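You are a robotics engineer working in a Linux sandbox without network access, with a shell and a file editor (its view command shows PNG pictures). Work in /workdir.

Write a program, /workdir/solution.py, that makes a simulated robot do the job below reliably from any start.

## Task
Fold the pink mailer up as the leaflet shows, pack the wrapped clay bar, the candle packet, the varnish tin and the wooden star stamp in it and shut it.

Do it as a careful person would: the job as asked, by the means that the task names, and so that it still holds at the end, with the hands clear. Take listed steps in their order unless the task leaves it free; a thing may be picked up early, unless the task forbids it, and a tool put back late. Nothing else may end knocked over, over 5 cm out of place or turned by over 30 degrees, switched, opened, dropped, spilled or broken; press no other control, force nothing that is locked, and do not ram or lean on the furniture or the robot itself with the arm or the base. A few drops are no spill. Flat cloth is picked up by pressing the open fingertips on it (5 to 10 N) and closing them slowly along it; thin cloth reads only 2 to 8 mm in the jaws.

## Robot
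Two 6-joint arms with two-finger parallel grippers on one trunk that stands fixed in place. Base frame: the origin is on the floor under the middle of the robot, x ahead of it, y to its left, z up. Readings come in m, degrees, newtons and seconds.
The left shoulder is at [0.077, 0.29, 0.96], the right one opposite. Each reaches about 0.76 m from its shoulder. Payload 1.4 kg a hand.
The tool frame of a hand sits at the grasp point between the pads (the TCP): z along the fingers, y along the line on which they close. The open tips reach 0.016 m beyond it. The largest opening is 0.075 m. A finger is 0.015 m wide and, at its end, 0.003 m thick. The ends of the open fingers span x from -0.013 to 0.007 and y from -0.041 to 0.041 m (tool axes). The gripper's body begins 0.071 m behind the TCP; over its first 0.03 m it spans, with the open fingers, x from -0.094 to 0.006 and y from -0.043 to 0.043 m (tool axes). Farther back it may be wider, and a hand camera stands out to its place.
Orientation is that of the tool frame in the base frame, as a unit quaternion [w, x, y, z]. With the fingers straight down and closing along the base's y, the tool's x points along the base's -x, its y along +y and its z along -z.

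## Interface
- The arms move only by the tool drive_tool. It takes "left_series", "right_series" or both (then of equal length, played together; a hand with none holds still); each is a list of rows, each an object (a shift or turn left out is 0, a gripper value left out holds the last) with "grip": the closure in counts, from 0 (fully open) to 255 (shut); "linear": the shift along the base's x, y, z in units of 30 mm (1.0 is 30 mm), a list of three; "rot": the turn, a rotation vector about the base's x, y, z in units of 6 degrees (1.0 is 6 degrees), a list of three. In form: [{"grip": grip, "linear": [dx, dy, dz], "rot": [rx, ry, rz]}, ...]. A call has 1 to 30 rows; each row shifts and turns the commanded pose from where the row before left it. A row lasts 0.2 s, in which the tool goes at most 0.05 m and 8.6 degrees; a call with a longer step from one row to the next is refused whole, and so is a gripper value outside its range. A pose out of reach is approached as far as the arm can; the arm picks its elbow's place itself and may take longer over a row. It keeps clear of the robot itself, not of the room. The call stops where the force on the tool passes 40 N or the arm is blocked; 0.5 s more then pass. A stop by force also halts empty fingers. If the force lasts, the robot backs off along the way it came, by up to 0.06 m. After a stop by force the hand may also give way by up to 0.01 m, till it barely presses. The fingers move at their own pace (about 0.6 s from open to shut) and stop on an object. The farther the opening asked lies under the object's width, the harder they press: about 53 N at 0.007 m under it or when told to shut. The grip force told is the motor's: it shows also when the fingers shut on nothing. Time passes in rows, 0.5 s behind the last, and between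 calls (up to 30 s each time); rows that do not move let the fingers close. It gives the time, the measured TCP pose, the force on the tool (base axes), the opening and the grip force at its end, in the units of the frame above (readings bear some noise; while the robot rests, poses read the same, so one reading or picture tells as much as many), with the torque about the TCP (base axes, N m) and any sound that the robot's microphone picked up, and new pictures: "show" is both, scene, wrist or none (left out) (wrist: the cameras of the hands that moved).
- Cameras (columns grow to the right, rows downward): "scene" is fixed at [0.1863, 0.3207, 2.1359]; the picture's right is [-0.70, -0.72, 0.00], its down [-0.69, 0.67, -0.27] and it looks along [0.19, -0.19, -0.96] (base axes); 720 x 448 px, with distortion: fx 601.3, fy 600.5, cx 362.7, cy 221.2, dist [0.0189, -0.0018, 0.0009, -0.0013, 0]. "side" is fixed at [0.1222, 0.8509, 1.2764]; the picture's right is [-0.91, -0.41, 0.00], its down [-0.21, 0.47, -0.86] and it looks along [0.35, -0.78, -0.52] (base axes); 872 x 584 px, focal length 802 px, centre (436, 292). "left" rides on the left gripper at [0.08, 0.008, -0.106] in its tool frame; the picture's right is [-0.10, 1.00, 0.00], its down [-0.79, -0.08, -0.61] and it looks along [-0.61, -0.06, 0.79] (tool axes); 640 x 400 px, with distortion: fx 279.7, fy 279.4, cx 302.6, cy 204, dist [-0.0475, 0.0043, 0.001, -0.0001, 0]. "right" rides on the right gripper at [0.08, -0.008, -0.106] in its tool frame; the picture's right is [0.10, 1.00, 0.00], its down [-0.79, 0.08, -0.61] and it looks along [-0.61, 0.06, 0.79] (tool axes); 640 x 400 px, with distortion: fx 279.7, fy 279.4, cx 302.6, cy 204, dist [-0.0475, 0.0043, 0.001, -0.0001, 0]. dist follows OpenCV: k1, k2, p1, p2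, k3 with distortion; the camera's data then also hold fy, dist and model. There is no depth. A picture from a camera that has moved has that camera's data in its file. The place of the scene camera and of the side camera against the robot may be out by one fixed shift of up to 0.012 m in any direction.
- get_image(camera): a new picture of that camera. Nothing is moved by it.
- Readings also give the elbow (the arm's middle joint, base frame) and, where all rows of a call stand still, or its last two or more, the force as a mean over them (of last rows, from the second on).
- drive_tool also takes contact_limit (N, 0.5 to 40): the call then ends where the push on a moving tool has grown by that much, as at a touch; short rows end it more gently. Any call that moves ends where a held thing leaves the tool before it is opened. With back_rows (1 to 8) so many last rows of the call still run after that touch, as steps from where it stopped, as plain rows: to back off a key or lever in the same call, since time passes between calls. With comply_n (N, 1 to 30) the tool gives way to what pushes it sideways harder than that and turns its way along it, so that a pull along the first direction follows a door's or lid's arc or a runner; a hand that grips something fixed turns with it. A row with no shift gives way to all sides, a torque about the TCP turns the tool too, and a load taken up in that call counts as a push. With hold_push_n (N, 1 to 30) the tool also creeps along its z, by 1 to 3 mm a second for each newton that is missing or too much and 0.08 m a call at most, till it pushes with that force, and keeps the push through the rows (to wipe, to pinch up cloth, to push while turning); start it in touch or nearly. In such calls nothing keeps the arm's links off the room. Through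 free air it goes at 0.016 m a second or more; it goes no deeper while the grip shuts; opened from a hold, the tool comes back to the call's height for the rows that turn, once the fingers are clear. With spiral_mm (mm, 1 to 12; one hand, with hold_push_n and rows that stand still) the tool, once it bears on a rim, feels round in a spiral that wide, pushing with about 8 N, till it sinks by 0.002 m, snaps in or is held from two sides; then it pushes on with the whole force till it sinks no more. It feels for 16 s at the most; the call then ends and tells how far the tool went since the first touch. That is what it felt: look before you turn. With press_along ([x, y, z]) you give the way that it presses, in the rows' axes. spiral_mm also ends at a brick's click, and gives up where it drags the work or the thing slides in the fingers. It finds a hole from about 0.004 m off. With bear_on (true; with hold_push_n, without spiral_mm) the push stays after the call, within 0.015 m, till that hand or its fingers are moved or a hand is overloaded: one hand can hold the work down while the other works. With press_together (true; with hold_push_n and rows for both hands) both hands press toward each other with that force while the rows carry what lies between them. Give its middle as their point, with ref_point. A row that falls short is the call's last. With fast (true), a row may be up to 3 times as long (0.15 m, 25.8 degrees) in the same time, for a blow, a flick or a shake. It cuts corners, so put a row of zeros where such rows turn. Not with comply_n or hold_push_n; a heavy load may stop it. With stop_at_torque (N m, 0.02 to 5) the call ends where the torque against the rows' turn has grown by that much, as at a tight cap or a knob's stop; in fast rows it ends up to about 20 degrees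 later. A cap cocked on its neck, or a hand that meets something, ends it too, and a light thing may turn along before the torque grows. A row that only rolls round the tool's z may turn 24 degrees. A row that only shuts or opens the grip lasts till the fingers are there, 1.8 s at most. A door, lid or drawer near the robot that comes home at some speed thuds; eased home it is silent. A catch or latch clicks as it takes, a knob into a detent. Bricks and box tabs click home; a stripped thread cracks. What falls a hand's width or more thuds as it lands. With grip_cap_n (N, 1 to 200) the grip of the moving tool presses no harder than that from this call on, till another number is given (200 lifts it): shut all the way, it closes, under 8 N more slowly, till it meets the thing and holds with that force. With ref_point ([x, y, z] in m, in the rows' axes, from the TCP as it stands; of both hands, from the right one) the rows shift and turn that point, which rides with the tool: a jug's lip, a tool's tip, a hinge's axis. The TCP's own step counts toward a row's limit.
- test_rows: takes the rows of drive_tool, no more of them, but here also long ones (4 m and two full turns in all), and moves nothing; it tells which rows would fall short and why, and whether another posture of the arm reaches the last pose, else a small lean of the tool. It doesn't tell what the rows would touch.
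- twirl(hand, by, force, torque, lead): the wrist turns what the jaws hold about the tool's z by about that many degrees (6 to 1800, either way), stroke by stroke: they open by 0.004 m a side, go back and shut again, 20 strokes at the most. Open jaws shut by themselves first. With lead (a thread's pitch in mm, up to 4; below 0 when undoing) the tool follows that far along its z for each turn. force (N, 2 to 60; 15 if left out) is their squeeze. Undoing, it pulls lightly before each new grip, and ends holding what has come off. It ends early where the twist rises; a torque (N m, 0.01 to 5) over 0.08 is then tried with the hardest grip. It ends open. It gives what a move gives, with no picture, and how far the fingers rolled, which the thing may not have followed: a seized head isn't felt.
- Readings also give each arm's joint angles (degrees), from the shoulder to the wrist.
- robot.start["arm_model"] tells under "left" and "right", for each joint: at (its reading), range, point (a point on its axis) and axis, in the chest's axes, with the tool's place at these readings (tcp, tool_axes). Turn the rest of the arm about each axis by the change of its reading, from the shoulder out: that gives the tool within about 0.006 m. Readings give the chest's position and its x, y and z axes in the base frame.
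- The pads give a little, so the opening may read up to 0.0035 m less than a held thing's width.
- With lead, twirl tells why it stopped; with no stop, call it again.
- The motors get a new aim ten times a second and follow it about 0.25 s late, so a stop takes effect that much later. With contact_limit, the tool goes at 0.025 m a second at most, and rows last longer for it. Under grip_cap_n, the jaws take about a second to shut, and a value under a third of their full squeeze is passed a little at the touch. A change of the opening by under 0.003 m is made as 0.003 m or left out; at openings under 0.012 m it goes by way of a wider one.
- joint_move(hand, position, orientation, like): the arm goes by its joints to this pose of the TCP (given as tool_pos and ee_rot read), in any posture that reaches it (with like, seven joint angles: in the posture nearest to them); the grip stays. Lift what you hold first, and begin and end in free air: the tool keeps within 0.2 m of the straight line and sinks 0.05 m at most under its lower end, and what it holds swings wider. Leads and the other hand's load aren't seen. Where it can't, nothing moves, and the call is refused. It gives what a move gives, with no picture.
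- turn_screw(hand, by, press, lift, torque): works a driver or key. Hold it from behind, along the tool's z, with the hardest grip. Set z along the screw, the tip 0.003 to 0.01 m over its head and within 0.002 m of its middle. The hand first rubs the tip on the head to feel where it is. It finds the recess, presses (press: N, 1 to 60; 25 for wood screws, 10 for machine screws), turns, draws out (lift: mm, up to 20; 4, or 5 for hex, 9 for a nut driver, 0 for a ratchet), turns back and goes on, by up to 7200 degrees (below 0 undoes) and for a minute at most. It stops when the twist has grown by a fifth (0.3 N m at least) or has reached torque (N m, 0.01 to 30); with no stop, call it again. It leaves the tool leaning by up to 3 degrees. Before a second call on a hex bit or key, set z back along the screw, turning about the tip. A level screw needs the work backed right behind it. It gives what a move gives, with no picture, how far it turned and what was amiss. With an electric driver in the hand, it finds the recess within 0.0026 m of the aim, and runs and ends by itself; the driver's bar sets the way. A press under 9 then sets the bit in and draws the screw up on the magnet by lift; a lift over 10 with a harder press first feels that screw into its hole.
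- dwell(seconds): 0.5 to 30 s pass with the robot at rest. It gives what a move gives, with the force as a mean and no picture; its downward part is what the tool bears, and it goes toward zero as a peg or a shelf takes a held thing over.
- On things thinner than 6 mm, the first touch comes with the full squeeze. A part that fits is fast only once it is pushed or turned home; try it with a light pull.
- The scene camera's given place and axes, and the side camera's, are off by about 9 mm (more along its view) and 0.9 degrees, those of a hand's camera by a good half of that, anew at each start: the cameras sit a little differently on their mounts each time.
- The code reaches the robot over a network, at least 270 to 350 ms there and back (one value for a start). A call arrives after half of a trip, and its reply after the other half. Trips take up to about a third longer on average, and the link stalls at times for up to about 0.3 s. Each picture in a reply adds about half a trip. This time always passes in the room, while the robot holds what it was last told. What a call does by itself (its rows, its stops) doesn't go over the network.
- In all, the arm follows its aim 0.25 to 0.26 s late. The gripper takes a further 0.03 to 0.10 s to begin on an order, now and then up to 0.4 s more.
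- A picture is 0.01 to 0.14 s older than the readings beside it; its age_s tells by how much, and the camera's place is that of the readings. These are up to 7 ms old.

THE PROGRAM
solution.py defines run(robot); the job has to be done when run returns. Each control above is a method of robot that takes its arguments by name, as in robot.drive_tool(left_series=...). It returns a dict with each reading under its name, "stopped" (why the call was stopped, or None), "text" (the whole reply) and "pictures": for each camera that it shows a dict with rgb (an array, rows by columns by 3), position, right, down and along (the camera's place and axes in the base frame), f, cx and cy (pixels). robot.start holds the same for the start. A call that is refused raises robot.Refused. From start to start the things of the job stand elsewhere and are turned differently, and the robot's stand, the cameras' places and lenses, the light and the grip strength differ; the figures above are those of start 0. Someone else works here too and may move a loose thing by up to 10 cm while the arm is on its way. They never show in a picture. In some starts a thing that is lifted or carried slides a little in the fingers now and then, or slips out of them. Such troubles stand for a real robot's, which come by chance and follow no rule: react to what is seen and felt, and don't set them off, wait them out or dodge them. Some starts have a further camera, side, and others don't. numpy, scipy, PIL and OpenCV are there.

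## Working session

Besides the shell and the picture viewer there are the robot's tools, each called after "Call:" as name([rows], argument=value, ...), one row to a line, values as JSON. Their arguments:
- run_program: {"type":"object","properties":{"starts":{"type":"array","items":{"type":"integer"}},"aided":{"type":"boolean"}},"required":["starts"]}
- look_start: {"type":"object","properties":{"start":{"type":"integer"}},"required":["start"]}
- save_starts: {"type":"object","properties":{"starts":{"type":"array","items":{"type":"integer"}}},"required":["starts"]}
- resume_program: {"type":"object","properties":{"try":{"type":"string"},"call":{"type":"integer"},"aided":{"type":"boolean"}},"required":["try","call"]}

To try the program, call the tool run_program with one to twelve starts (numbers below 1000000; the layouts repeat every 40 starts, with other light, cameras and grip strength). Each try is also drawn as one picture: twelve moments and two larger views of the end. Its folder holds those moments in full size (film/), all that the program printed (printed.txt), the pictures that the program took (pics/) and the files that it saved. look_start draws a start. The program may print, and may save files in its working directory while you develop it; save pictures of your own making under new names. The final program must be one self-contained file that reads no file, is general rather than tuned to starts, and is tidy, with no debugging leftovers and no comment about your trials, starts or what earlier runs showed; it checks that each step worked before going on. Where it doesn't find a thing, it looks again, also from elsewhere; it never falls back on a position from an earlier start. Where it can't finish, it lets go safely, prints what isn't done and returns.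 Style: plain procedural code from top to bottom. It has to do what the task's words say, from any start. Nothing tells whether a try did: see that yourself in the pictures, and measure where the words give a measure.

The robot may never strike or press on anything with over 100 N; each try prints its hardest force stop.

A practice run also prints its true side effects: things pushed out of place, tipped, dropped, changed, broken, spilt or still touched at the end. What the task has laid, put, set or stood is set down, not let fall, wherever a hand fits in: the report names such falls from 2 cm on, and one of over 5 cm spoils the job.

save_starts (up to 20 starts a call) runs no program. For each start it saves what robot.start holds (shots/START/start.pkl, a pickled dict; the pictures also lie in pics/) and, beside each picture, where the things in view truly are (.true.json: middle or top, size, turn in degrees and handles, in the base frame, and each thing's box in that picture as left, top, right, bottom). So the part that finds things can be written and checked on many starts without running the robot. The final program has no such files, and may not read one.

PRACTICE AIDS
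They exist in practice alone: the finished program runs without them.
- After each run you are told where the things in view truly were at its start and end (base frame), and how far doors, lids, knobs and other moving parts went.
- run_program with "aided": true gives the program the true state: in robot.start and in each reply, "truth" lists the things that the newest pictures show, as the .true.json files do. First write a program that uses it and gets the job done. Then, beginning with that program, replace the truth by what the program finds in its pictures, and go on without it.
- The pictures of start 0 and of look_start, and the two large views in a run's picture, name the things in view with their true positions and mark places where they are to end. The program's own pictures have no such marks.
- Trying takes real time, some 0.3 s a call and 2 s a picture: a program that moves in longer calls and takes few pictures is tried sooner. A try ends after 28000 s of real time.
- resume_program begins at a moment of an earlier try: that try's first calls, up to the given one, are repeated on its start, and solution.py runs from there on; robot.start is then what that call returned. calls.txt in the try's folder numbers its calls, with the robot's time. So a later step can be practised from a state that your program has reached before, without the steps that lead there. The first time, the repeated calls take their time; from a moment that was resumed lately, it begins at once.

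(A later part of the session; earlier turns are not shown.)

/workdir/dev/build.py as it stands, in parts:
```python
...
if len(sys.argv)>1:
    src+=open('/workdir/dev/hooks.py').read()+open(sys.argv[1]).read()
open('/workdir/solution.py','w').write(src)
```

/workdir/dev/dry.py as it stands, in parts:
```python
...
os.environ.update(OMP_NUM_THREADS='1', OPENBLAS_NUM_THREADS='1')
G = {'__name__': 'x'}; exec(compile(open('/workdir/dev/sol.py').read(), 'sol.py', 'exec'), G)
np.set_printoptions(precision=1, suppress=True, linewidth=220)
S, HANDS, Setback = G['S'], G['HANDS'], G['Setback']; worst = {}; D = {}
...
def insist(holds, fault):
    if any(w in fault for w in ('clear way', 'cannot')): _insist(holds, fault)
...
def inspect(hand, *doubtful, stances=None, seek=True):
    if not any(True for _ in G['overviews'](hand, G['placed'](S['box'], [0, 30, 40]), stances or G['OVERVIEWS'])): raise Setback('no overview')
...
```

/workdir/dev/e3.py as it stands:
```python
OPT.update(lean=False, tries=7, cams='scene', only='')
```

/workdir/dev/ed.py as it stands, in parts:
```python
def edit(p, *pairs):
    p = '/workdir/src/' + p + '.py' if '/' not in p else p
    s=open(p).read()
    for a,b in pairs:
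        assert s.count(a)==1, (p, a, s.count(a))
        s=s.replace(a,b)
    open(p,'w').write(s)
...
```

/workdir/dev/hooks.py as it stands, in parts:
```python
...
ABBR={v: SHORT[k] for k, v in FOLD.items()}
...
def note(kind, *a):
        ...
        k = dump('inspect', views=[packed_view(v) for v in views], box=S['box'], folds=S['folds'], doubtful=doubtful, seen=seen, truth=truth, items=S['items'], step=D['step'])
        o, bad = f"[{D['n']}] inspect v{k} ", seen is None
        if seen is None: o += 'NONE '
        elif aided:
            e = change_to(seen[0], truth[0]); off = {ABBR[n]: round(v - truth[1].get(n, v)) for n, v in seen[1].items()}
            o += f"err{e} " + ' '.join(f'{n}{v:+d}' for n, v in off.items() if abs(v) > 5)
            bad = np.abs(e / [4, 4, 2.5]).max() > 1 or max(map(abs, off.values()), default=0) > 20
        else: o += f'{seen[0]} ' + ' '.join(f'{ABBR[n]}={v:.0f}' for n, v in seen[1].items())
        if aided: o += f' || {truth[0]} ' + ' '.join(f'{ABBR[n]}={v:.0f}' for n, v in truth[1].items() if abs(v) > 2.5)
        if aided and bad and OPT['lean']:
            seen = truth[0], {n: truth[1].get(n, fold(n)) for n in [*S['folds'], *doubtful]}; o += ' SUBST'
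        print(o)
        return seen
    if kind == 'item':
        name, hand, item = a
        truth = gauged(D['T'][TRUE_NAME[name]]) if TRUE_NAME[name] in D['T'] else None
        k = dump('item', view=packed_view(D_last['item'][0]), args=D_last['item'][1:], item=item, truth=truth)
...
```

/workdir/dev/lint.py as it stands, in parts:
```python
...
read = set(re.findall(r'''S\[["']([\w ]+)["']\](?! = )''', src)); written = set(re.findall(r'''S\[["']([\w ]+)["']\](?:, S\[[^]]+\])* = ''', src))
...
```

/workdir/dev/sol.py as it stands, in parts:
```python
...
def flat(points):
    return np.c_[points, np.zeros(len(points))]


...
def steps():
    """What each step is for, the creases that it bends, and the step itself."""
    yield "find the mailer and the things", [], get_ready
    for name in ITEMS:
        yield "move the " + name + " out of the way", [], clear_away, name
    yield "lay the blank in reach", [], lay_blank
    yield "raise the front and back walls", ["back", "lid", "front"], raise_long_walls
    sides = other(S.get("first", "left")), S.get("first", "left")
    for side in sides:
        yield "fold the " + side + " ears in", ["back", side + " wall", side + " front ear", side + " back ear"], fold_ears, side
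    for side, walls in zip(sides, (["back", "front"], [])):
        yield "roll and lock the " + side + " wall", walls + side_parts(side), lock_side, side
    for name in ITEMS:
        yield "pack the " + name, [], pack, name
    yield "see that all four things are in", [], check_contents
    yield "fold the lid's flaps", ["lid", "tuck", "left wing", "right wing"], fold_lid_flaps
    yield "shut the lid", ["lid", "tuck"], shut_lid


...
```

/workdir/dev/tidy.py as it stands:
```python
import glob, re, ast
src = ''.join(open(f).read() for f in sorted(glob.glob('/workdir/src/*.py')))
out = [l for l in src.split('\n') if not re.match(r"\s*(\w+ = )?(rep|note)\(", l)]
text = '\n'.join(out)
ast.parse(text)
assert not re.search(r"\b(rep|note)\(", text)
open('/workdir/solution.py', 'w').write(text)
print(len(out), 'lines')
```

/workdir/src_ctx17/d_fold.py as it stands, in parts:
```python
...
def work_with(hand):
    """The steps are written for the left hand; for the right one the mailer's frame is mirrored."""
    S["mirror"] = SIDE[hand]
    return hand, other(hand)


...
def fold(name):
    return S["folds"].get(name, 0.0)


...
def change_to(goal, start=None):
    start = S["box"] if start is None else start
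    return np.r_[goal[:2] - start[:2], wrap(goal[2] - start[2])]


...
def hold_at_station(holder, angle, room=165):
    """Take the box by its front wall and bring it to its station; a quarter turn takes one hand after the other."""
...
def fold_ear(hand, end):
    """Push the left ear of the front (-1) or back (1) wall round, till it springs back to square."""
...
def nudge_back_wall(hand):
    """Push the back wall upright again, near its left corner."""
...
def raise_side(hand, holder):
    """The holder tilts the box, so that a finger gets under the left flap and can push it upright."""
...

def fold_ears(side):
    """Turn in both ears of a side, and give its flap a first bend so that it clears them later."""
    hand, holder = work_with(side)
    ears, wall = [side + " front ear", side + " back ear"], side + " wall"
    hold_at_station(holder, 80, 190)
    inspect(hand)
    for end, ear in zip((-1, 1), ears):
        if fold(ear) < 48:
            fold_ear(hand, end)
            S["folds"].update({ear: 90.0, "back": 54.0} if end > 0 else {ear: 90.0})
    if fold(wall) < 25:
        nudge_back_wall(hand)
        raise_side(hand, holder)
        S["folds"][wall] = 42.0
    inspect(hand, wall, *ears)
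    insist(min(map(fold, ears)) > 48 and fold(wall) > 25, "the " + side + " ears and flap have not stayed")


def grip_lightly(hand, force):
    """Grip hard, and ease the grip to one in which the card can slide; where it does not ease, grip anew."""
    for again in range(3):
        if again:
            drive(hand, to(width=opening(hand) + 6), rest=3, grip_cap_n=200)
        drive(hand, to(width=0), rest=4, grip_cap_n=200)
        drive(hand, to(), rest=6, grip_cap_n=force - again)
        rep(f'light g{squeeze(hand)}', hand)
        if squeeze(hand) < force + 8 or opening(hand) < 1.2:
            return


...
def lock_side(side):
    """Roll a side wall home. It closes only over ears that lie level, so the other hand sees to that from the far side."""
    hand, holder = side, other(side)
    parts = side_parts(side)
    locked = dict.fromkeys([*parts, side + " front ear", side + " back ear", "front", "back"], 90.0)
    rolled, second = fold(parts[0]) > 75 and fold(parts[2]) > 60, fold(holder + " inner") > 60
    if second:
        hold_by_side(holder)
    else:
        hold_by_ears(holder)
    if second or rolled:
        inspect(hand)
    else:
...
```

```bash
cd /workdir; export OMP_NUM_THREADS=1 OPENBLAS_NUM_THREADS=1; cp -r src src_ctx17b; python3 - <<'E'
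import sys; sys.path.insert(0,'/workdir/dev')
from ed import *
s=open('src/d_fold.py').read()
a=s.index('def fold_ears(side)'); b=s.index('def grip_lightly(')
s=s[:a]+'''def ears_of(side):
    return [side + " front ear", side + " back ear"]


def fold_ears(side):
    """Turn in both ears of a side, while its flap still lies flat."""
    hand, holder = work_with(side)
    hold_at_station(holder, 80, 190)
    inspect(hand)
    before, folded = S["box"], dict(zip(ears_of(side), (92.0, 78.0)))
    for end, ear in zip((-1, 1), folded):
        fold_ear(hand, end)
        S["folds"][ear] = folded[ear]
    S["folds"]["back"] = 54.0
    inspect(hand, *folded)
    insist(np.linalg.norm(change_to(before)[:2]) < 11, "the mailer has slid away from the finger")
    insist(min(map(fold, folded)) > 48, "the " + side + " ears have not stayed")
    S["folds"].update(folded)


def bend_side(side):
    """Give a side's flap a first bend, so that it clears the ears later."""
    hand, holder = work_with(side)
    wall = side + " wall"
    if S["holder"] != holder:
        hold_at_station(holder, 80, 190)
        inspect(hand)
    if fold(wall) < 25:
        nudge_back_wall(hand)
        raise_side(hand, holder)
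        S["folds"][wall] = 42.0
        inspect(hand, wall)
    insist(fold(wall) > 25, "the " + side + " flap has not stayed up")


'''+s[b:]
s=s.replace('''locked = dict.fromkeys([*parts, side + " front ear", side + " back ear", "front", "back"], 90.0)''','''locked = dict.fromkeys([*parts, *ears_of(side), "front", "back"], 90.0)''')
open('src/d_fold.py','w').write(s)
edit('f_run',('''        yield "fold the " + side + " ears in", ["back", side + " wall", side + " front ear", side + " back ear"], fold_ears, side
''','''        yield "fold the " + side + " ears in", ["back", *ears_of(side)], fold_ears, side
        yield "bend the " + side + " flap up", ["back", side + " wall"], bend_side, side
'''))
h=open('dev/hooks.py').read()
h=h.replace("""        if aided: o += f' || ""","""        if seen: o += ' {' + ' '.join(f'{ABBR[n]}={seen[1][n]:.0f}' for n in doubtful) + '}'
        if aided: o += f' || """)
open('dev/hooks.py','w').write(h)
E
python3 dev/tidy.py; python3 dev/lint.py; python3 dev/build.py dev/e3.py; sed -n 1,125p dev/dry.py | grep -n "inspect\|ear" ; timeout 400 python3 dev/dry.py 2 2>&1 | grep -v "lag " | tail -30
```

```text
2256 lines
unused local None in run
never used: ['run']
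keys read, never written: set() written, never read: set()
55:    if any(w in fault for w in ('clear way', 'cannot')): _insist(holds, fault)
66:def inspect(hand, *doubtful, stances=None, seek=True):
98:G.update(check_unmoved=nothing, send=send, rep=nothing, note=lambda k, *a: a[-1], learn_friction=nothing, anchor=nothing, call=lambda *a, **k: S['reply'], find_route=find_route, insist=insist, survey=survey, inspect=inspect,
99:         glance=glance, look_for=look_for, find_blank=find_blank, persist=persist, look=nothing, fixed_views=lambda: [D['view']], find_item=lambda view, name, near, *a: S['items'][name], print=nothing)
110:def joints_for(arm, tip, axes, near=None):
111:    q, room = _joints_for(arm, tip, axes, near)
123:    D.clear(); D.update(T=truth(s), rows=0); worst.clear(); t0 = time.time()
2 box [474.  39. -58.] edge 300 B [440. -65.   0.] A 425.0 rows 5053 parks 3 slides 2 16s
     arms raise_long_walls:1662 17.9 (17, 17)
```

Call:
run_program(starts=[242,203,209,243,244,246,247,248,249,250,251,252], aided=true)

```text
start 242: the program ran to its end; ended at 1309 s after 661 calls; force stops 0; side effects: none; picture: runs/101_start242/film.png
truly, at the start (base frame, m): pink mailer middle [0.474, 0.039, 0.741], turned -58.0 degrees; wrapped clay bar middle [0.413, 0.441, 0.749], turned 101.0 degrees; pink mailer inside top [0.477, 0.041, 0.743], turned -58.0 degrees; candle packet middle [0.723, 0.311, 0.749], turned 90.0 degrees; varnish tin middle [0.378, -0.139, 0.749], turned 5.0 degrees; wooden star stamp middle [0.47, -0.213, 0.749], turned -57.0 degrees; pink mailer left inner wall middle [0.375, 0.199, 0.741], turned to 0.0 degrees (shut 90.0, open 0.0); pink mailer left front ear middle [0.342, 0.092, 0.741], turned to -0.0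 degrees (shut 90.0, open 0.0); pink mailer left wall top middle [0.392, 0.171, 0.741], turned to 0.0 degrees (shut 90.0, open 0.0); pink mailer left outer wall middle [0.409, 0.144, 0.741], turned to -0.0 degrees (shut 90.0, open 0.0); pink mailer front wall middle [0.401, -0.006, 0.741], turned to 0.0 degrees (shut 90.0, open 0.0); pink mailer left back ear middle [0.486, 0.181, 0.741], turned to 0.0 degrees (shut 90.0, open 0.0); pink mailer right front ear middle [0.462, -0.103, 0.741], turned to -0.0 degrees (shut 90.0, open 0.0); pink mailer back wall middle [0.547, 0.084, 0.741], turned to -0.0 degrees (shut 90.0, open 0.0); pink mailer left lid wing middle [0.565, 0.217, 0.741], turned to 0.0 degrees (shut 90.0, open 0.0); pink mailer right outer wall middle [0.539, -0.066, 0.741], turned to -0.0 degrees (shut 90.0, open 0.0)
truly, at the end (base frame, m): pink mailer middle [0.431, 0.0, 0.741], turned -69.0 degrees; wrapped clay bar middle [0.44, 0.038, 0.752], turned 111.0 degrees; pink mailer inside top [0.435, 0.002, 0.743], turned -69.0 degrees; candle packet middle [0.391, 0.019, 0.752], turned 111.0 degrees; varnish tin middle [0.467, -0.031, 0.752], turned 48.0 degrees; wooden star stamp middle [0.42, -0.05, 0.752], turned 20.0 degrees
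truly, parts that move: pink mailer left inner wall turns from 90 (shut) to 0 (open) degrees: 0 at the start, 0 to 106.5 on the way, 90 at the end; pink mailer left front ear turns from 90 (shut) to 0 (open) degrees: -0 at the start, -16.8 to 172 on the way, 89.5 at the end; pink mailer left wall top turns from 90 (shut) to 0 (open) degrees: 0 at the start, 0 to 99.6 on the way, 89.3 at the end; pink mailer left outer wall turns from 90 (shut) to 0 (open) degrees: -0 at the start, -0.3 to 90.4 on the way, 89.5 at the end; pink mailer front wall turns from 90 (shut) to 0 (open) degrees: 0 at the start, -0.4 to 142.6 on the way, 89.4 at the end; pink mailer left back ear turns from 90 (shut) to 0 (open) degrees: 0 at the start, -3.2 to 149.5 on the way, 89.5 at the end; pink mailer right front ear turns from 90 (shut) to 0 (open) degrees: -0 at the start, -16.8 to 172 on the way, 89.5 at the end; pink mailer back wall turns from 90 (shut) to 0 (open) degrees: -0 at the start, -0 to 141.7 on the way, 90.9 at the end

start 203: the program ran to its end; ended at 1241 s after 643 calls; force stops 0; side effects: none; picture: runs/101_start203/film.png
truly, at the start (base frame, m): pink mailer middle [0.378, -0.062, 0.741], turned -104.0 degrees; wrapped clay bar middle [0.477, 0.336, 0.749], turned 65.0 degrees; pink mailer inside top [0.382, -0.063, 0.743], turned -104.0 degrees; candle packet middle [0.522, 0.149, 0.749], turned -167.0 degrees; varnish tin middle [0.474, -0.356, 0.749], turned 78.0 degrees; wooden star stamp middle [0.252, -0.297, 0.749], turned 94.0 degrees; pink mailer right wall top middle [0.339, -0.213, 0.741], turned to 0.0 degrees (shut 90.0, open 0.0); pink mailer right inner wall middle [0.331, -0.244, 0.741], turned to 0.0 degrees (shut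 90.0, open 0.0); pink mailer right outer wall middle [0.347, -0.181, 0.741], turned to -0.0 degrees (shut 90.0, open 0.0); pink mailer left front ear middle [0.325, 0.07, 0.741], turned to -0.0 degrees (shut 90.0, open 0.0); pink mailer right front ear middle [0.267, -0.152, 0.741], turned to -0.0 degrees (shut 90.0, open 0.0); pink mailer right back ear middle [0.431, -0.195, 0.741], turned to 0.0 degrees (shut 90.0, open 0.0); pink mailer left wall top middle [0.417, 0.089, 0.741], turned to 0.0 degrees (shut 90.0, open 0.0); pink mailer left inner wall middle [0.425, 0.12, 0.741], turned to 0.0 degrees (shut 90.0, open 0.0); pink mailer left outer wall middle [0.409, 0.057, 0.741], turned to -0.0 degrees (shut 90.0, open 0.0); pink mailer front wall middle [0.295, -0.041, 0.741], turned to 0.0 degrees (shut 90.0, open 0.0)
truly, at the end (base frame, m): pink mailer middle [0.443, -0.008, 0.741], turned -69.0 degrees; wrapped clay bar middle [0.454, 0.029, 0.752], turned 110.0 degrees; pink mailer inside top [0.447, -0.006, 0.743], turned -69.0 degrees; candle packet middle [0.405, 0.01, 0.752], turned -70.0 degrees; varnish tin middle [0.478, -0.041, 0.752], turned 101.0 degrees; wooden star stamp middle [0.432, -0.059, 0.752], turned -159.0 degrees
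truly, parts that move: pink mailer right wall top turns from 90 (shut) to 0 (open) degrees: 0 at the start, 0 to 99.6 on the way, 88.3 at the end; pink mailer right inner wall turns from 90 (shut) to 0 (open) degrees: 0 at the start, 0 to 109 on the way, 91 at the end; pink mailer right outer wall turns from 90 (shut) to 0 (open) degrees: -0 at the start, -0 to 90.4 on the way, 89.5 at the end; pink mailer left front ear turns from 90 (shut) to 0 (open) degrees: -0 at the start, -8.6 to 172 on the way, 89.5 at the end; pink mailer right front ear turns from 90 (shut) to 0 (open) degrees: -0 at the start, -8.6 to 172 on the way, 89.5 at the end; pink mailer right back ear turns from 90 (shut) to 0 (open) degrees: 0 at the start, -1.5 to 151.1 on the way, 89.5 at the end; pink mailer left wall top turns from 90 (shut) to 0 (open) degrees: 0 at the start, 0 to 99.4 on the way, 87.5 at the end; pink mailer left inner wall turns from 90 (shut) to 0 (open) degrees: 0 at the start, 0 to 110.6 on the way, 91.8 at the end

start 209: the program ran to its end; ended at 1428 s after 693 calls; force stops 1, the hardest at 42 N; side effects: none; picture: runs/101_start209/film.png
truly, at the start (base frame, m): pink mailer middle [0.398, -0.099, 0.741], turned -6.0 degrees; wrapped clay bar middle [0.494, 0.312, 0.749], turned 29.0 degrees; pink mailer inside top [0.399, -0.095, 0.743], turned -6.0 degrees; candle packet middle [0.519, 0.442, 0.749], turned 27.0 degrees; varnish tin middle [0.36, -0.276, 0.749], turned -77.0 degrees; wooden star stamp middle [0.628, -0.272, 0.749], turned -130.0 degrees; pink mailer left lid wing middle [0.312, 0.082, 0.741], turned to 0.0 degrees (shut 90.0, open 0.0); pink mailer lid middle [0.415, 0.071, 0.741], turned to -0.0 degrees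 (shut 90.0, open 0.0); pink mailer left back ear middle [0.293, -0.003, 0.741], turned to 0.0 degrees (shut 90.0, open 0.0); pink mailer tuck flap middle [0.424, 0.151, 0.741], turned to -0.0 degrees (shut 90.0, open 0.0); pink mailer back wall middle [0.407, -0.013, 0.741], turned to -0.0 degrees (shut 90.0, open 0.0); pink mailer left outer wall middle [0.276, -0.087, 0.741], turned to -0.0 degrees (shut 90.0, open 0.0); pink mailer left wall top middle [0.243, -0.083, 0.741], turned to -0.0 degrees (shut 90.0, open 0.0); pink mailer right lid wing middle [0.519, 0.061, 0.741], turned to 0.0 degrees (shut 90.0, open 0.0); pink mailer left inner wall middle [0.211, -0.08, 0.741], turned to -0.0 degrees (shut 90.0, open 0.0); pink mailer right back ear middle [0.521, -0.026, 0.741], turned to 0.0 degrees (shut 90.0, open 0.0)
truly, at the end (base frame, m): pink mailer middle [0.418, -0.046, 0.741], turned -108.0 degrees; wrapped clay bar middle [0.444, -0.022, 0.752], turned 73.0 degrees; pink mailer inside top [0.421, -0.047, 0.743], turned -108.0 degrees; candle packet middle [0.401, -0.011, 0.752], turned 64.0 degrees; varnish tin middle [0.421, -0.095, 0.752], turned -57.0 degrees; wooden star stamp middle [0.373, -0.08, 0.752], turned 164.0 degrees; roller hand crank middle [0.394, 0.739, 0.761], turned -82.0 degrees; pink mailer right lid wing middle [0.463, -0.17, 0.85], turned to 0.1 degrees (shut 90.0, open 0.0); pink mailer right wall top middle [0.389, -0.131, 0.801], turned to 86.7 degrees (shut 90.0, open 0.0); pink mailer right outer wall middle [0.388, -0.134, 0.771], turned to 89.5 degrees (shut 90.0, open 0.0); pink mailer right front ear middle [0.359, -0.121, 0.77], turned to 89.5 degrees (shut 90.0, open 0.0); pink mailer right inner wall middle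 [0.39, -0.128, 0.772], turned to 92.6 degrees (shut 90.0, open 0.0); pink mailer right back ear middle [0.42, -0.141, 0.77], turned to 89.5 degrees (shut 90.0, open 0.0)
truly, parts that move: pink mailer left lid wing turns from 90 (shut) to 0 (open) degrees: 0 at the start, 0 to 0 on the way, -0 at the end; pink mailer lid turns from 90 (shut) to 0 (open) degrees: -0 at the start, -61.7 to 20.6 on the way, -23.8 at the end; pink mailer left back ear turns from 90 (shut) to 0 (open) degrees: 0 at the start, -0.8 to 147.8 on the way, 89.5 at the end; pink mailer tuck flap turns from 90 (shut) to 0 (open) degrees: -0 at the start, -4.6 to 135.4 on the way, 83.3 at the end; pink mailer back wall turns from 90 (shut) to 0 (open) degrees: -0 at the start, -0 to 140.6 on the way, 89.2 at the end; pink mailer left outer wall turns from 90 (shut) to 0 (open) degrees: -0 at the start, -0 to 91.5 on the way, 89.5 at the end; pink mailer left wall top turns from 90 (shut) to 0 (open) degrees: -0 at the start, -0 to 99.5 on the way, 88.5 at the end; pink mailer right lid wing turns from 90 (shut) to 0 (open) degrees: 0 at the start, 0 to 0.1 on the way, 0.1 at the end

start 243: the program ran to its end; ended at 1248 s after 637 calls; force stops 0; side effects: none; picture: runs/101_start243/film.png
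truly, at the start (base frame, m): pink mailer middle [0.378, -0.062, 0.741], turned -104.0 degrees; wrapped clay bar middle [0.477, 0.336, 0.749], turned 65.0 degrees; pink mailer inside top [0.382, -0.063, 0.743], turned -104.0 degrees; candle packet middle [0.522, 0.149, 0.749], turned -167.0 degrees; varnish tin middle [0.474, -0.356, 0.749], turned 78.0 degrees; wooden star stamp middle [0.252, -0.297, 0.749], turned 94.0 degrees; pink mailer right wall top middle [0.339, -0.213, 0.741], turned to 0.0 degrees (shut 90.0, open 0.0); pink mailer right outer wall middle [0.347, -0.181, 0.741], turned to -0.0 degrees (shut 90.0, open 0.0); pink mailer left front ear middle [0.325, 0.07, 0.741], turned to -0.0 degrees (shut 90.0, open 0.0); pink mailer right inner wall middle [0.331, -0.244, 0.741], turned to 0.0 degrees (shut 90.0, open 0.0); pink mailer right front ear middle [0.267, -0.152, 0.741], turned to -0.0 degrees (shut 90.0, open 0.0); pink mailer right back ear middle [0.431, -0.195, 0.741], turned to 0.0 degrees (shut 90.0, open 0.0); pink mailer left wall top middle [0.417, 0.089, 0.741], turned to 0.0 degrees (shut 90.0, open 0.0); pink mailer left outer wall middle [0.409, 0.057, 0.741], turned to -0.0 degrees (shut 90.0, open 0.0); pink mailer left inner wall middle [0.425, 0.12, 0.741], turned to 0.0 degrees (shut 90.0, open 0.0); pink mailer front wall middle [0.295, -0.041, 0.741], turned to 0.0 degrees (shut 90.0, open 0.0)
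truly, at the end (base frame, m): pink mailer middle [0.447, -0.006, 0.741], turned -69.0 degrees; wrapped clay bar middle [0.455, 0.032, 0.752], turned 112.0 degrees; pink mailer inside top [0.451, -0.005, 0.743], turned -69.0 degrees; candle packet middle [0.408, 0.016, 0.752], turned -69.0 degrees; varnish tin middle [0.481, -0.039, 0.752], turned 109.0 degrees; wooden star stamp middle [0.436, -0.057, 0.752], turned -159.0 degrees; roller hand crank middle [0.394, 0.639, 0.761], turned -82.0 degrees; roller side plate middle [0.51, 0.669, 0.758], turned -90.0 degrees; cheek rest middle [0.51, 0.665, 0.746], turned -90.0 degrees
truly, parts that move: pink mailer right wall top turns from 90 (shut) to 0 (open) degrees: 0 at the start, 0 to 99.6 on the way, 89 at the end; pink mailer right outer wall turns from 90 (shut) to 0 (open) degrees: -0 at the start, -1.1 to 90.4 on the way, 89.5 at the end; pink mailer left front ear turns from 90 (shut) to 0 (open) degrees: -0 at the start, -16.6 to 172 on the way, 89.5 at the end; pink mailer right inner wall turns from 90 (shut) to 0 (open) degrees: 0 at the start, 0 to 105.5 on the way, 90.3 at the end; pink mailer right front ear turns from 90 (shut) to 0 (open) degrees: -0 at the start, -16.6 to 172 on the way, 89.5 at the end; pink mailer right back ear turns from 90 (shut) to 0 (open) degrees: 0 at the start, -4.6 to 153.4 on the way, 89.5 at the end; pink mailer left wall top turns from 90 (shut) to 0 (open) degrees: 0 at the start, 0 to 99.5 on the way, 89.3 at the end; pink mailer left outer wall turns from 90 (shut) to 0 (open) degrees: -0 at the start, -0 to 90.4 on the way, 89.5 at the end

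start 244: the program ran to its end; ended at 1338 s after 704 calls; force stops 0; side effects: none; picture: runs/101_start244/film.png
truly, at the start (base frame, m): pink mailer middle [0.41, -0.037, 0.741], turned 63.0 degrees; wrapped clay bar middle [0.353, 0.265, 0.749], turned 21.0 degrees; pink mailer inside top [0.406, -0.035, 0.743], turned 63.0 degrees; candle packet middle [0.61, 0.219, 0.749], turned 9.0 degrees; varnish tin middle [0.341, -0.347, 0.749], turned -115.0 degrees; wooden star stamp middle [0.435, -0.264, 0.749], turned -101.0 degrees; pink mailer left back ear middle [0.283, -0.102, 0.741], turned to 0.0 degrees (shut 90.0, open 0.0); pink mailer left outer wall middle [0.355, -0.147, 0.741], turned to -0.0 degrees (shut 90.0, open 0.0); pink mailer left wall top middle [0.34, -0.176, 0.741], turned to 0.0 degrees (shut 90.0, open 0.0); pink mailer left inner wall middle [0.326, -0.205, 0.741], turned to 0.0 degrees (shut 90.0, open 0.0); pink mailer left lid wing middle [0.21, -0.053, 0.741], turned to 0.0 degrees (shut 90.0, open 0.0); pink mailer lid middle [0.257, 0.039, 0.741], turned to -0.0 degrees (shut 90.0, open 0.0); pink mailer left front ear middle [0.434, -0.177, 0.741], turned to -0.0 degrees (shut 90.0, open 0.0); pink mailer back wall middle [0.333, 0.002, 0.741], turned to -0.0 degrees (shut 90.0, open 0.0); pink mailer tuck flap middle [0.185, 0.075, 0.741], turned to -0.0 degrees (shut 90.0, open 0.0); pink mailer right lid wing middle [0.303, 0.133, 0.741], turned to 0.0 degrees (shut 90.0, open 0.0)
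truly, at the end (base frame, m): pink mailer middle [0.424, -0.001, 0.741], turned -68.0 degrees; wrapped clay bar middle [0.428, 0.035, 0.752], turned 112.0 degrees; pink mailer inside top [0.427, 0.001, 0.743], turned -68.0 degrees; candle packet middle [0.383, 0.019, 0.752], turned 113.0 degrees; varnish tin middle [0.459, -0.034, 0.752], turned -74.0 degrees; wooden star stamp middle [0.411, -0.053, 0.752], turned -68.0 degrees; roller hand crank middle [0.394, 0.689, 0.761], turned -82.0 degrees; roller side plate middle [0.51, 0.719, 0.758], turned -90.0 degrees; cheek rest middle [0.51, 0.715, 0.746], turned -90.0 degrees
truly, parts that move: pink mailer left back ear turns from 90 (shut) to 0 (open) degrees: 0 at the start, -7.2 to 147.6 on the way, 89.5 at the end; pink mailer left outer wall turns from 90 (shut) to 0 (open) degrees: -0 at the start, -0 to 90.4 on the way, 89.5 at the end; pink mailer left wall top turns from 90 (shut) to 0 (open) degrees: 0 at the start, 0 to 99.4 on the way, 88.5 at the end; pink mailer left inner wall turns from 90 (shut) to 0 (open) degrees: 0 at the start, 0 to 105.5 on the way, 90.8 at the end; pink mailer left lid wing turns from 90 (shut) to 0 (open) degrees: 0 at the start, 0 to 172 on the way, 103.2 at the end; pink mailer lid turns from 90 (shut) to 0 (open) degrees: -0 at the start, -61.2 to 91.5 on the way, 91.5 at the end; pink mailer left front ear turns from 90 (shut) to 0 (open) degrees: -0 at the start, -11 to 172 on the way, 89.5 at the end; pink mailer back wall turns from 90 (shut) to 0 (open) degrees: -0 at the start, -0 to 141 on the way, 90.9 at the end

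start 246: the program ran to its end; ended at 1302 s after 659 calls; force stops 0; side effects: none; picture: runs/101_start246/film.png
truly, at the start (base frame, m): pink mailer middle [0.388, -0.106, 0.741], turned 23.0 degrees; wrapped clay bar middle [0.363, 0.335, 0.749], turned -86.0 degrees; pink mailer inside top [0.386, -0.102, 0.743], turned 23.0 degrees; candle packet middle [0.545, 0.309, 0.749], turned 72.0 degrees; varnish tin middle [0.278, -0.306, 0.749], turned 33.0 degrees; wooden star stamp middle [0.548, -0.264, 0.749], turned -162.0 degrees; pink mailer tuck flap middle [0.29, 0.126, 0.741], turned to -0.0 degrees (shut 90.0, open 0.0); pink mailer lid middle [0.322, 0.051, 0.741], turned to -0.0 degrees (shut 90.0, open 0.0); pink mailer right lid wing middle [0.417, 0.092, 0.741], turned to 0.0 degrees (shut 90.0, open 0.0); pink mailer left lid wing middle [0.226, 0.012, 0.741], turned to 0.0 degrees (shut 90.0, open 0.0); pink mailer back wall middle [0.354, -0.026, 0.741], turned to -0.0 degrees (shut 90.0, open 0.0); pink mailer right back ear middle [0.461, 0.017, 0.741], turned to 0.0 degrees (shut 90.0, open 0.0); pink mailer left outer wall middle [0.275, -0.154, 0.741], turned to -0.0 degrees (shut 90.0, open 0.0); pink mailer left wall top middle [0.244, -0.166, 0.741], turned to -0.0 degrees (shut 90.0, open 0.0); pink mailer left back ear middle [0.249, -0.072, 0.741], turned to 0.0 degrees (shut 90.0, open 0.0); pink mailer left front ear middle [0.315, -0.228, 0.741], turned to -0.0 degrees (shut 90.0, open 0.0)
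truly, at the end (base frame, m): pink mailer middle [0.428, 0.003, 0.741], turned -67.0 degrees; wrapped clay bar middle [0.43, 0.04, 0.752], turned -66.0 degrees; pink mailer inside top [0.432, 0.005, 0.743], turned -67.0 degrees; candle packet middle [0.395, 0.024, 0.752], turned 108.0 degrees; varnish tin middle [0.462, -0.03, 0.752], turned 165.0 degrees; wooden star stamp middle [0.417, -0.049, 0.752], turned -66.0 degrees; roller hand crank middle [0.394, 0.689, 0.761], turned -82.0 degrees; roller side plate middle [0.51, 0.719, 0.758], turned -90.0 degrees; cheek rest middle [0.51, 0.715, 0.746], turned -90.0 degrees
truly, parts that move: pink mailer tuck flap turns from 90 (shut) to 0 (open) degrees: -0 at the start, -4.4 to 128.9 on the way, 88.1 at the end; pink mailer lid turns from 90 (shut) to 0 (open) degrees: -0 at the start, -61.5 to 91.5 on the way, 91.5 at the end; pink mailer right lid wing turns from 90 (shut) to 0 (open) degrees: 0 at the start, 0 to 172 on the way, 99.9 at the end; pink mailer left lid wing turns from 90 (shut) to 0 (open) degrees: 0 at the start, 0 to 172 on the way, 103.2 at the end; pink mailer back wall turns from 90 (shut) to 0 (open) degrees: -0 at the start, -0 to 141.6 on the way, 90.9 at the end; pink mailer right back ear turns from 90 (shut) to 0 (open) degrees: 0 at the start, -2.1 to 149.8 on the way, 89.5 at the end; pink mailer left outer wall turns from 90 (shut) to 0 (open) degrees: -0 at the start, -0 to 90.4 on the way, 89.5 at the end; pink mailer left wall top turns from 90 (shut) to 0 (open) degrees: -0 at the start, -0 to 99.5 on the way, 88.3 at the end

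start 247: the program ran to its end; ended at 1274 s after 658 calls; force stops 1, the hardest at 40 N; side effects: none; picture: runs/101_start247/film.png
truly, at the start (base frame, m): pink mailer middle [0.463, -0.025, 0.741], turned -67.0 degrees; wrapped clay bar middle [0.423, 0.234, 0.749], turned -115.0 degrees; pink mailer inside top [0.467, -0.024, 0.743], turned -67.0 degrees; candle packet middle [0.564, 0.243, 0.749], turned -63.0 degrees; varnish tin middle [0.596, -0.267, 0.749], turned 80.0 degrees; wooden star stamp middle [0.538, -0.339, 0.749], turned 146.0 degrees; pink mailer left front ear middle [0.341, 0.048, 0.741], turned to -0.0 degrees (shut 90.0, open 0.0); pink mailer left wall top middle [0.403, 0.119, 0.741], turned to 0.0 degrees (shut 90.0, open 0.0); pink mailer left outer wall middle [0.416, 0.088, 0.741], turned to -0.0 degrees (shut 90.0, open 0.0); pink mailer left inner wall middle [0.39, 0.148, 0.741], turned to 0.0 degrees (shut 90.0, open 0.0); pink mailer front wall middle [0.384, -0.058, 0.741], turned to 0.0 degrees (shut 90.0, open 0.0); pink mailer left back ear middle [0.497, 0.113, 0.741], turned to 0.0 degrees (shut 90.0, open 0.0); pink mailer back wall middle [0.543, 0.008, 0.741], turned to -0.0 degrees (shut 90.0, open 0.0); pink mailer right front ear middle [0.43, -0.164, 0.741], turned to -0.0 degrees (shut 90.0, open 0.0); pink mailer left lid wing middle [0.581, 0.137, 0.741], turned to 0.0 degrees (shut 90.0, open 0.0); pink mailer right outer wall middle [0.511, -0.139, 0.741], turned to -0.0 degrees (shut 90.0, open 0.0)
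truly, at the end (base frame, m): pink mailer middle [0.418, 0.003, 0.741], turned -68.0 degrees; wrapped clay bar middle [0.429, 0.041, 0.752], turned -68.0 degrees; pink mailer inside top [0.422, 0.005, 0.743], turned -68.0 degrees; candle packet middle [0.386, 0.021, 0.752], turned 102.0 degrees; varnish tin middle [0.456, -0.03, 0.752], turned 145.0 degrees; wooden star stamp middle [0.409, -0.048, 0.752], turned -158.0 degrees; roller hand crank middle [0.494, 0.638, 0.761], turned -82.0 degrees
truly, parts that move: pink mailer left front ear turns from 90 (shut) to 0 (open) degrees: -0 at the start, -16.2 to 172 on the way, 89.5 at the end; pink mailer left wall top turns from 90 (shut) to 0 (open) degrees: 0 at the start, -0.1 to 99.5 on the way, 88.9 at the end; pink mailer left outer wall turns from 90 (shut) to 0 (open) degrees: -0 at the start, -0.7 to 90.4 on the way, 89.5 at the end; pink mailer left inner wall turns from 90 (shut) to 0 (open) degrees: 0 at the start, 0 to 108.8 on the way, 90.4 at the end; pink mailer front wall turns from 90 (shut) to 0 (open) degrees: 0 at the start, 0 to 142.4 on the way, 89.4 at the end; pink mailer left back ear turns from 90 (shut) to 0 (open) degrees: 0 at the start, -8.7 to 145.3 on the way, 89.5 at the end; pink mailer back wall turns from 90 (shut) to 0 (open) degrees: -0 at the start, -0 to 141.9 on the way, 90.9 at the end; pink mailer right front ear turns from 90 (shut) to 0 (open) degrees: -0 at the start, -16.2 to 172 on the way, 89.5 at the end

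start 248: the program ran to its end; ended at 1353 s after 680 calls; force stops 0; side effects: none; picture: runs/101_start248/film.png
truly, at the start (base frame, m): pink mailer middle [0.372, -0.091, 0.741], turned -84.0 degrees; wrapped clay bar middle [0.271, 0.173, 0.749], turned 40.0 degrees; pink mailer inside top [0.376, -0.09, 0.743], turned -84.0 degrees; candle packet middle [0.559, 0.143, 0.749], turned -90.0 degrees; varnish tin middle [0.474, -0.372, 0.749], turned 0.0 degrees; wooden star stamp middle [0.4, -0.418, 0.749], turned -36.0 degrees; pink mailer left front ear middle [0.277, 0.015, 0.741], turned to -0.0 degrees (shut 90.0, open 0.0); pink mailer left wall top middle [0.357, 0.065, 0.741], turned to 0.0 degrees (shut 90.0, open 0.0); pink mailer left outer wall middle [0.36, 0.032, 0.741], turned to -0.0 degrees (shut 90.0, open 0.0); pink mailer left inner wall middle [0.353, 0.097, 0.741], turned to 0.0 degrees (shut 90.0, open 0.0); pink mailer front wall middle [0.287, -0.099, 0.741], turned to 0.0 degrees (shut 90.0, open 0.0); pink mailer left back ear middle [0.445, 0.032, 0.741], turned to 0.0 degrees (shut 90.0, open 0.0); pink mailer back wall middle [0.458, -0.082, 0.741], turned to -0.0 degrees (shut 90.0, open 0.0); pink mailer left lid wing middle [0.532, 0.03, 0.741], turned to 0.0 degrees (shut 90.0, open 0.0); pink mailer right front ear middle [0.3, -0.213, 0.741], turned to -0.0 degrees (shut 90.0, open 0.0); pink mailer right outer wall middle [0.385, -0.213, 0.741], turned to -0.0 degrees (shut 90.0, open 0.0)
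truly, at the end (base frame, m): pink mailer middle [0.432, -0.001, 0.741], turned -69.0 degrees; wrapped clay bar middle [0.437, 0.034, 0.752], turned 111.0 degrees; pink mailer inside top [0.436, 0.0, 0.743], turned -69.0 degrees; candle packet middle [0.393, 0.017, 0.752], turned 111.0 degrees; varnish tin middle [0.466, -0.034, 0.752], turned 36.0 degrees; wooden star stamp middle [0.42, -0.054, 0.752], turned 21.0 degrees; roller hand crank middle [0.394, 0.589, 0.761], turned -82.0 degrees; roller side plate middle [0.51, 0.619, 0.758], turned -90.0 degrees; cheek rest middle [0.51, 0.615, 0.746], turned -90.0 degrees
truly, parts that move: pink mailer left front ear turns from 90 (shut) to 0 (open) degrees: -0 at the start, -14.1 to 172 on the way, 89.5 at the end; pink mailer left wall top turns from 90 (shut) to 0 (open) degrees: 0 at the start, 0 to 99.6 on the way, 88.1 at the end; pink mailer left outer wall turns from 90 (shut) to 0 (open) degrees: -0 at the start, -0 to 90.4 on the way, 89.5 at the end; pink mailer left inner wall turns from 90 (shut) to 0 (open) degrees: 0 at the start, 0 to 109 on the way, 91.2 at the end; pink mailer front wall turns from 90 (shut) to 0 (open) degrees: 0 at the start, 0 to 141.6 on the way, 89.4 at the end; pink mailer left back ear turns from 90 (shut) to 0 (open) degrees: 0 at the start, -6.6 to 142.2 on the way, 89.5 at the end; pink mailer back wall turns from 90 (shut) to 0 (open) degrees: -0 at the start, -0 to 140.6 on the way, 91 at the end; pink mailer left lid wing turns from 90 (shut) to 0 (open) degrees: 0 at the start, 0 to 172 on the way, 103.2 at the end

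start 249: the program ran to its end; ended at 1467 s after 732 calls; force stops 0; side effects: none; picture: runs/101_start249/film.png
truly, at the start (base frame, m): pink mailer middle [0.398, -0.099, 0.741], turned -6.0 degrees; wrapped clay bar middle [0.494, 0.312, 0.749], turned 29.0 degrees; pink mailer inside top [0.399, -0.095, 0.743], turned -6.0 degrees; candle packet middle [0.519, 0.442, 0.749], turned 27.0 degrees; varnish tin middle [0.36, -0.276, 0.749], turned -77.0 degrees; wooden star stamp middle [0.628, -0.272, 0.749], turned -130.0 degrees; pink mailer tuck flap middle [0.424, 0.151, 0.741], turned to -0.0 degrees (shut 90.0, open 0.0); pink mailer left lid wing middle [0.312, 0.082, 0.741], turned to 0.0 degrees (shut 90.0, open 0.0); pink mailer lid middle [0.415, 0.071, 0.741], turned to -0.0 degrees (shut 90.0, open 0.0); pink mailer left back ear middle [0.293, -0.003, 0.741], turned to 0.0 degrees (shut 90.0, open 0.0); pink mailer back wall middle [0.407, -0.013, 0.741], turned to -0.0 degrees (shut 90.0, open 0.0); pink mailer right lid wing middle [0.519, 0.061, 0.741], turned to 0.0 degrees (shut 90.0, open 0.0); pink mailer right back ear middle [0.521, -0.026, 0.741], turned to 0.0 degrees (shut 90.0, open 0.0); pink mailer left outer wall middle [0.276, -0.087, 0.741], turned to -0.0 degrees (shut 90.0, open 0.0); pink mailer left wall top middle [0.243, -0.083, 0.741], turned to -0.0 degrees (shut 90.0, open 0.0); pink mailer left inner wall middle [0.211, -0.08, 0.741], turned to -0.0 degrees (shut 90.0, open 0.0)
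truly, at the end (base frame, m): pink mailer middle [0.407, -0.007, 0.741], turned -92.0 degrees; wrapped clay bar middle [0.429, 0.025, 0.752], turned 90.0 degrees; pink mailer inside top [0.411, -0.007, 0.743], turned -92.0 degrees; candle packet middle [0.387, 0.023, 0.752], turned 81.0 degrees; varnish tin middle [0.428, -0.049, 0.752], turned -38.0 degrees; wooden star stamp middle [0.376, -0.047, 0.752], turned -93.0 degrees; roller hand crank middle [0.394, 0.739, 0.761], turned -82.0 degrees
truly, parts that move: pink mailer tuck flap turns from 90 (shut) to 0 (open) degrees: -0 at the start, -3.8 to 138 on the way, 70 at the end; pink mailer left lid wing turns from 90 (shut) to 0 (open) degrees: 0 at the start, 0 to 0 on the way, -0 at the end; pink mailer lid turns from 90 (shut) to 0 (open) degrees: -0 at the start, -60.6 to 18.5 on the way, -7.7 at the end; pink mailer left back ear turns from 90 (shut) to 0 (open) degrees: 0 at the start, -7.9 to 150.1 on the way, 89.5 at the end; pink mailer back wall turns from 90 (shut) to 0 (open) degrees: -0 at the start, -0 to 141.2 on the way, 90.7 at the end; pink mailer right lid wing turns from 90 (shut) to 0 (open) degrees: 0 at the start, 0 to 0 on the way, -0 at the end; pink mailer right back ear turns from 90 (shut) to 0 (open) degrees: 0 at the start, -0.7 to 148.2 on the way, 89.5 at the end; pink mailer left outer wall turns from 90 (shut) to 0 (open) degrees: -0 at the start, -0 to 90.4 on the way, 89.5 at the end

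start 250: the program ran to its end; ended at 1286 s after 667 calls; force stops 0; side effects: none; picture: runs/101_start250/film.png
truly, at the start (base frame, m): pink mailer middle [0.449, -0.016, 0.741], turned 117.0 degrees; wrapped clay bar middle [0.47, 0.36, 0.749], turned -136.0 degrees; pink mailer inside top [0.446, -0.018, 0.743], turned 117.0 degrees; candle packet middle [0.382, 0.271, 0.749], turned 111.0 degrees; varnish tin middle [0.434, -0.398, 0.749], turned -111.0 degrees; wooden star stamp middle [0.382, -0.253, 0.749], turned 42.0 degrees; pink mailer left lid wing middle [0.344, -0.186, 0.741], turned to 0.0 degrees (shut 90.0, open 0.0); pink mailer right inner wall middle [0.364, 0.151, 0.741], turned to 0.0 degrees (shut 90.0, open 0.0); pink mailer right wall top middle [0.379, 0.123, 0.741], turned to 0.0 degrees (shut 90.0, open 0.0); pink mailer right back ear middle [0.322, 0.048, 0.741], turned to 0.0 degrees (shut 90.0, open 0.0); pink mailer right outer wall middle [0.394, 0.093, 0.741], turned to -0.0 degrees (shut 90.0, open 0.0); pink mailer left back ear middle [0.426, -0.157, 0.741], turned to 0.0 degrees (shut 90.0, open 0.0); pink mailer lid middle [0.297, -0.094, 0.741], turned to -0.0 degrees (shut 90.0, open 0.0); pink mailer back wall middle [0.372, -0.055, 0.741], turned to -0.0 degrees (shut 90.0, open 0.0); pink mailer right lid wing middle [0.25, -0.001, 0.741], turned to 0.0 degrees (shut 90.0, open 0.0); pink mailer tuck flap middle [0.225, -0.13, 0.741], turned to -0.0 degrees (shut 90.0, open 0.0)
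truly, at the end (base frame, m): pink mailer middle [0.433, -0.014, 0.741], turned -69.0 degrees; wrapped clay bar middle [0.44, 0.024, 0.752], turned -68.0 degrees; pink mailer inside top [0.437, -0.012, 0.743], turned -69.0 degrees; candle packet middle [0.396, 0.007, 0.752], turned -68.0 degrees; varnish tin middle [0.467, -0.05, 0.752], turned -73.0 degrees; wooden star stamp middle [0.421, -0.066, 0.752], turned 111.0 degrees; roller hand crank middle [0.444, 0.638, 0.761], turned -82.0 degrees; roller side plate middle [0.56, 0.669, 0.758], turned -90.0 degrees; cheek rest middle [0.56, 0.665, 0.746], turned -90.0 degrees
truly, parts that move: pink mailer left lid wing turns from 90 (shut) to 0 (open) degrees: 0 at the start, 0 to 172 on the way, 103.3 at the end; pink mailer right inner wall turns from 90 (shut) to 0 (open) degrees: 0 at the start, 0 to 110.8 on the way, 91.3 at the end; pink mailer right wall top turns from 90 (shut) to 0 (open) degrees: 0 at the start, 0 to 99.5 on the way, 88 at the end; pink mailer right back ear turns from 90 (shut) to 0 (open) degrees: 0 at the start, -8 to 149 on the way, 89.5 at the end; pink mailer right outer wall turns from 90 (shut) to 0 (open) degrees: -0 at the start, -0.1 to 90.4 on the way, 89.5 at the end; pink mailer left back ear turns from 90 (shut) to 0 (open) degrees: 0 at the start, -1.5 to 145.7 on the way, 89.5 at the end; pink mailer lid turns from 90 (shut) to 0 (open) degrees: -0 at the start, -62 to 91.5 on the way, 91.5 at the end; pink mailer back wall turns from 90 (shut) to 0 (open) degrees: -0 at the start, -0 to 141.4 on the way, 90.9 at the end

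start 251: the program ran to its end; ended at 1274 s after 651 calls; force stops 0; side effects: none; picture: runs/101_start251/film.png
truly, at the start (base frame, m): pink mailer middle [0.493, -0.138, 0.741], turned 87.0 degrees; wrapped clay bar middle [0.379, 0.175, 0.749], turned 127.0 degrees; pink mailer inside top [0.489, -0.137, 0.743], turned 87.0 degrees; candle packet middle [0.479, 0.272, 0.749], turned -157.0 degrees; varnish tin middle [0.663, -0.32, 0.749], turned -81.0 degrees; wooden star stamp middle [0.607, -0.402, 0.749], turned 90.0 degrees; pink mailer right lid wing middle [0.328, -0.025, 0.741], turned to 0.0 degrees (shut 90.0, open 0.0); pink mailer right back ear middle [0.415, -0.019, 0.741], turned to 0.0 degrees (shut 90.0, open 0.0); pink mailer tuck flap middle [0.243, -0.125, 0.741], turned to -0.0 degrees (shut 90.0, open 0.0); pink mailer left lid wing middle [0.317, -0.232, 0.741], turned to 0.0 degrees (shut 90.0, open 0.0); pink mailer lid middle [0.323, -0.129, 0.741], turned to -0.0 degrees (shut 90.0, open 0.0); pink mailer left back ear middle [0.403, -0.248, 0.741], turned to 0.0 degrees (shut 90.0, open 0.0); pink mailer back wall middle [0.407, -0.133, 0.741], turned to -0.0 degrees (shut 90.0, open 0.0); pink mailer right wall top middle [0.502, 0.018, 0.741], turned to 0.0 degrees (shut 90.0, open 0.0); pink mailer right inner wall middle [0.503, 0.05, 0.741], turned to 0.0 degrees (shut 90.0, open 0.0); pink mailer right outer wall middle [0.5, -0.015, 0.741], turned to -0.0 degrees (shut 90.0, open 0.0)
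truly, at the end (base frame, m): pink mailer middle [0.434, -0.002, 0.741], turned -69.0 degrees; wrapped clay bar middle [0.446, 0.038, 0.752], turned -69.0 degrees; pink mailer inside top [0.437, -0.001, 0.743], turned -69.0 degrees; candle packet middle [0.401, 0.019, 0.752], turned -72.0 degrees; varnish tin middle [0.469, -0.035, 0.752], turned -17.0 degrees; wooden star stamp middle [0.425, -0.054, 0.752], turned 112.0 degrees
truly, parts that move: pink mailer right lid wing turns from 90 (shut) to 0 (open) degrees: 0 at the start, 0 to 172 on the way, 99.8 at the end; pink mailer right back ear turns from 90 (shut) to 0 (open) degrees: 0 at the start, -0.8 to 149.4 on the way, 89.5 at the end; pink mailer tuck flap turns from 90 (shut) to 0 (open) degrees: -0 at the start, -5.2 to 133.2 on the way, 88.1 at the end; pink mailer left lid wing turns from 90 (shut) to 0 (open) degrees: 0 at the start, 0 to 172 on the way, 103.2 at the end; pink mailer lid turns from 90 (shut) to 0 (open) degrees: -0 at the start, -61.8 to 91.5 on the way, 91.5 at the end; pink mailer left back ear turns from 90 (shut) to 0 (open) degrees: 0 at the start, -7.7 to 145.3 on the way, 89.5 at the end; pink mailer back wall turns from 90 (shut) to 0 (open) degrees: -0 at the start, -0 to 141.2 on the way, 90.9 at the end; pink mailer right wall top turns from 90 (shut) to 0 (open) degrees: 0 at the start, -0.1 to 98.1 on the way, 88.3 at the end

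start 252: the program ran to its end; ended at 1247 s after 654 calls; force stops 0; side effects: none; picture: runs/101_start252/film.png
truly, at the start (base frame, m): pink mailer middle [0.52, -0.119, 0.741], turned 159.0 degrees; wrapped clay bar middle [0.536, 0.085, 0.749], turned 160.0 degrees; pink mailer inside top [0.518, -0.123, 0.743], turned 159.0 degrees; candle packet middle [0.701, 0.026, 0.749], turned -157.0 degrees; varnish tin middle [0.576, -0.467, 0.749], turned -168.0 degrees; wooden star stamp middle [0.723, -0.44, 0.749], turned -161.0 degrees; pink mailer right lid wing middle [0.361, -0.242, 0.741], turned to 0.0 degrees (shut 90.0, open 0.0); pink mailer tuck flap middle [0.429, -0.354, 0.741], turned to -0.0 degrees (shut 90.0, open 0.0); pink mailer lid middle [0.458, -0.278, 0.741], turned to -0.0 degrees (shut 90.0, open 0.0); pink mailer right back ear middle [0.382, -0.157, 0.741], turned to 0.0 degrees (shut 90.0, open 0.0); pink mailer back wall middle [0.489, -0.2, 0.741], turned to -0.0 degrees (shut 90.0, open 0.0); pink mailer right outer wall middle [0.405, -0.075, 0.741], turned to -0.0 degrees (shut 90.0, open 0.0); pink mailer right wall top middle [0.374, -0.063, 0.741], turned to -0.0 degrees (shut 90.0, open 0.0); pink mailer left lid wing middle [0.555, -0.316, 0.741], turned to 0.0 degrees (shut 90.0, open 0.0); pink mailer right inner wall middle [0.344, -0.051, 0.741], turned to -0.0 degrees (shut 90.0, open 0.0); roller hand crank middle [0.544, 0.538, 0.761], turned -82.0 degrees
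truly, at the end (base frame, m): pink mailer middle [0.445, -0.003, 0.741], turned -70.0 degrees; wrapped clay bar middle [0.454, 0.033, 0.752], turned -69.0 degrees; pink mailer inside top [0.448, -0.002, 0.743], turned -70.0 degrees; candle packet middle [0.407, 0.019, 0.752], turned -70.0 degrees; varnish tin middle [0.484, -0.035, 0.752], turned -125.0 degrees; wooden star stamp middle [0.436, -0.053, 0.752], turned -70.0 degrees; roller hand crank middle [0.544, 0.538, 0.761], turned -82.0 degrees
truly, parts that move: pink mailer right lid wing turns from 90 (shut) to 0 (open) degrees: 0 at the start, 0 to 172 on the way, 99.5 at the end; pink mailer tuck flap turns from 90 (shut) to 0 (open) degrees: -0 at the start, -4.8 to 133.2 on the way, 88.1 at the end; pink mailer lid turns from 90 (shut) to 0 (open) degrees: -0 at the start, -60.4 to 91.5 on the way, 91.4 at the end; pink mailer right back ear turns from 90 (shut) to 0 (open) degrees: 0 at the start, -5.9 to 146.2 on the way, 89.5 at the end; pink mailer back wall turns from 90 (shut) to 0 (open) degrees: -0 at the start, -0 to 140.2 on the way, 91 at the end; pink mailer right outer wall turns from 90 (shut) to 0 (open) degrees: -0 at the start, -0.2 to 90.4 on the way, 89.5 at the end; pink mailer right wall top turns from 90 (shut) to 0 (open) degrees: -0 at the start, -0 to 99.4 on the way, 88.9 at the end; pink mailer left lid wing turns from 90 (shut) to 0 (open) degrees: 0 at the start, 0 to 172 on the way, 103.2 at the end
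```

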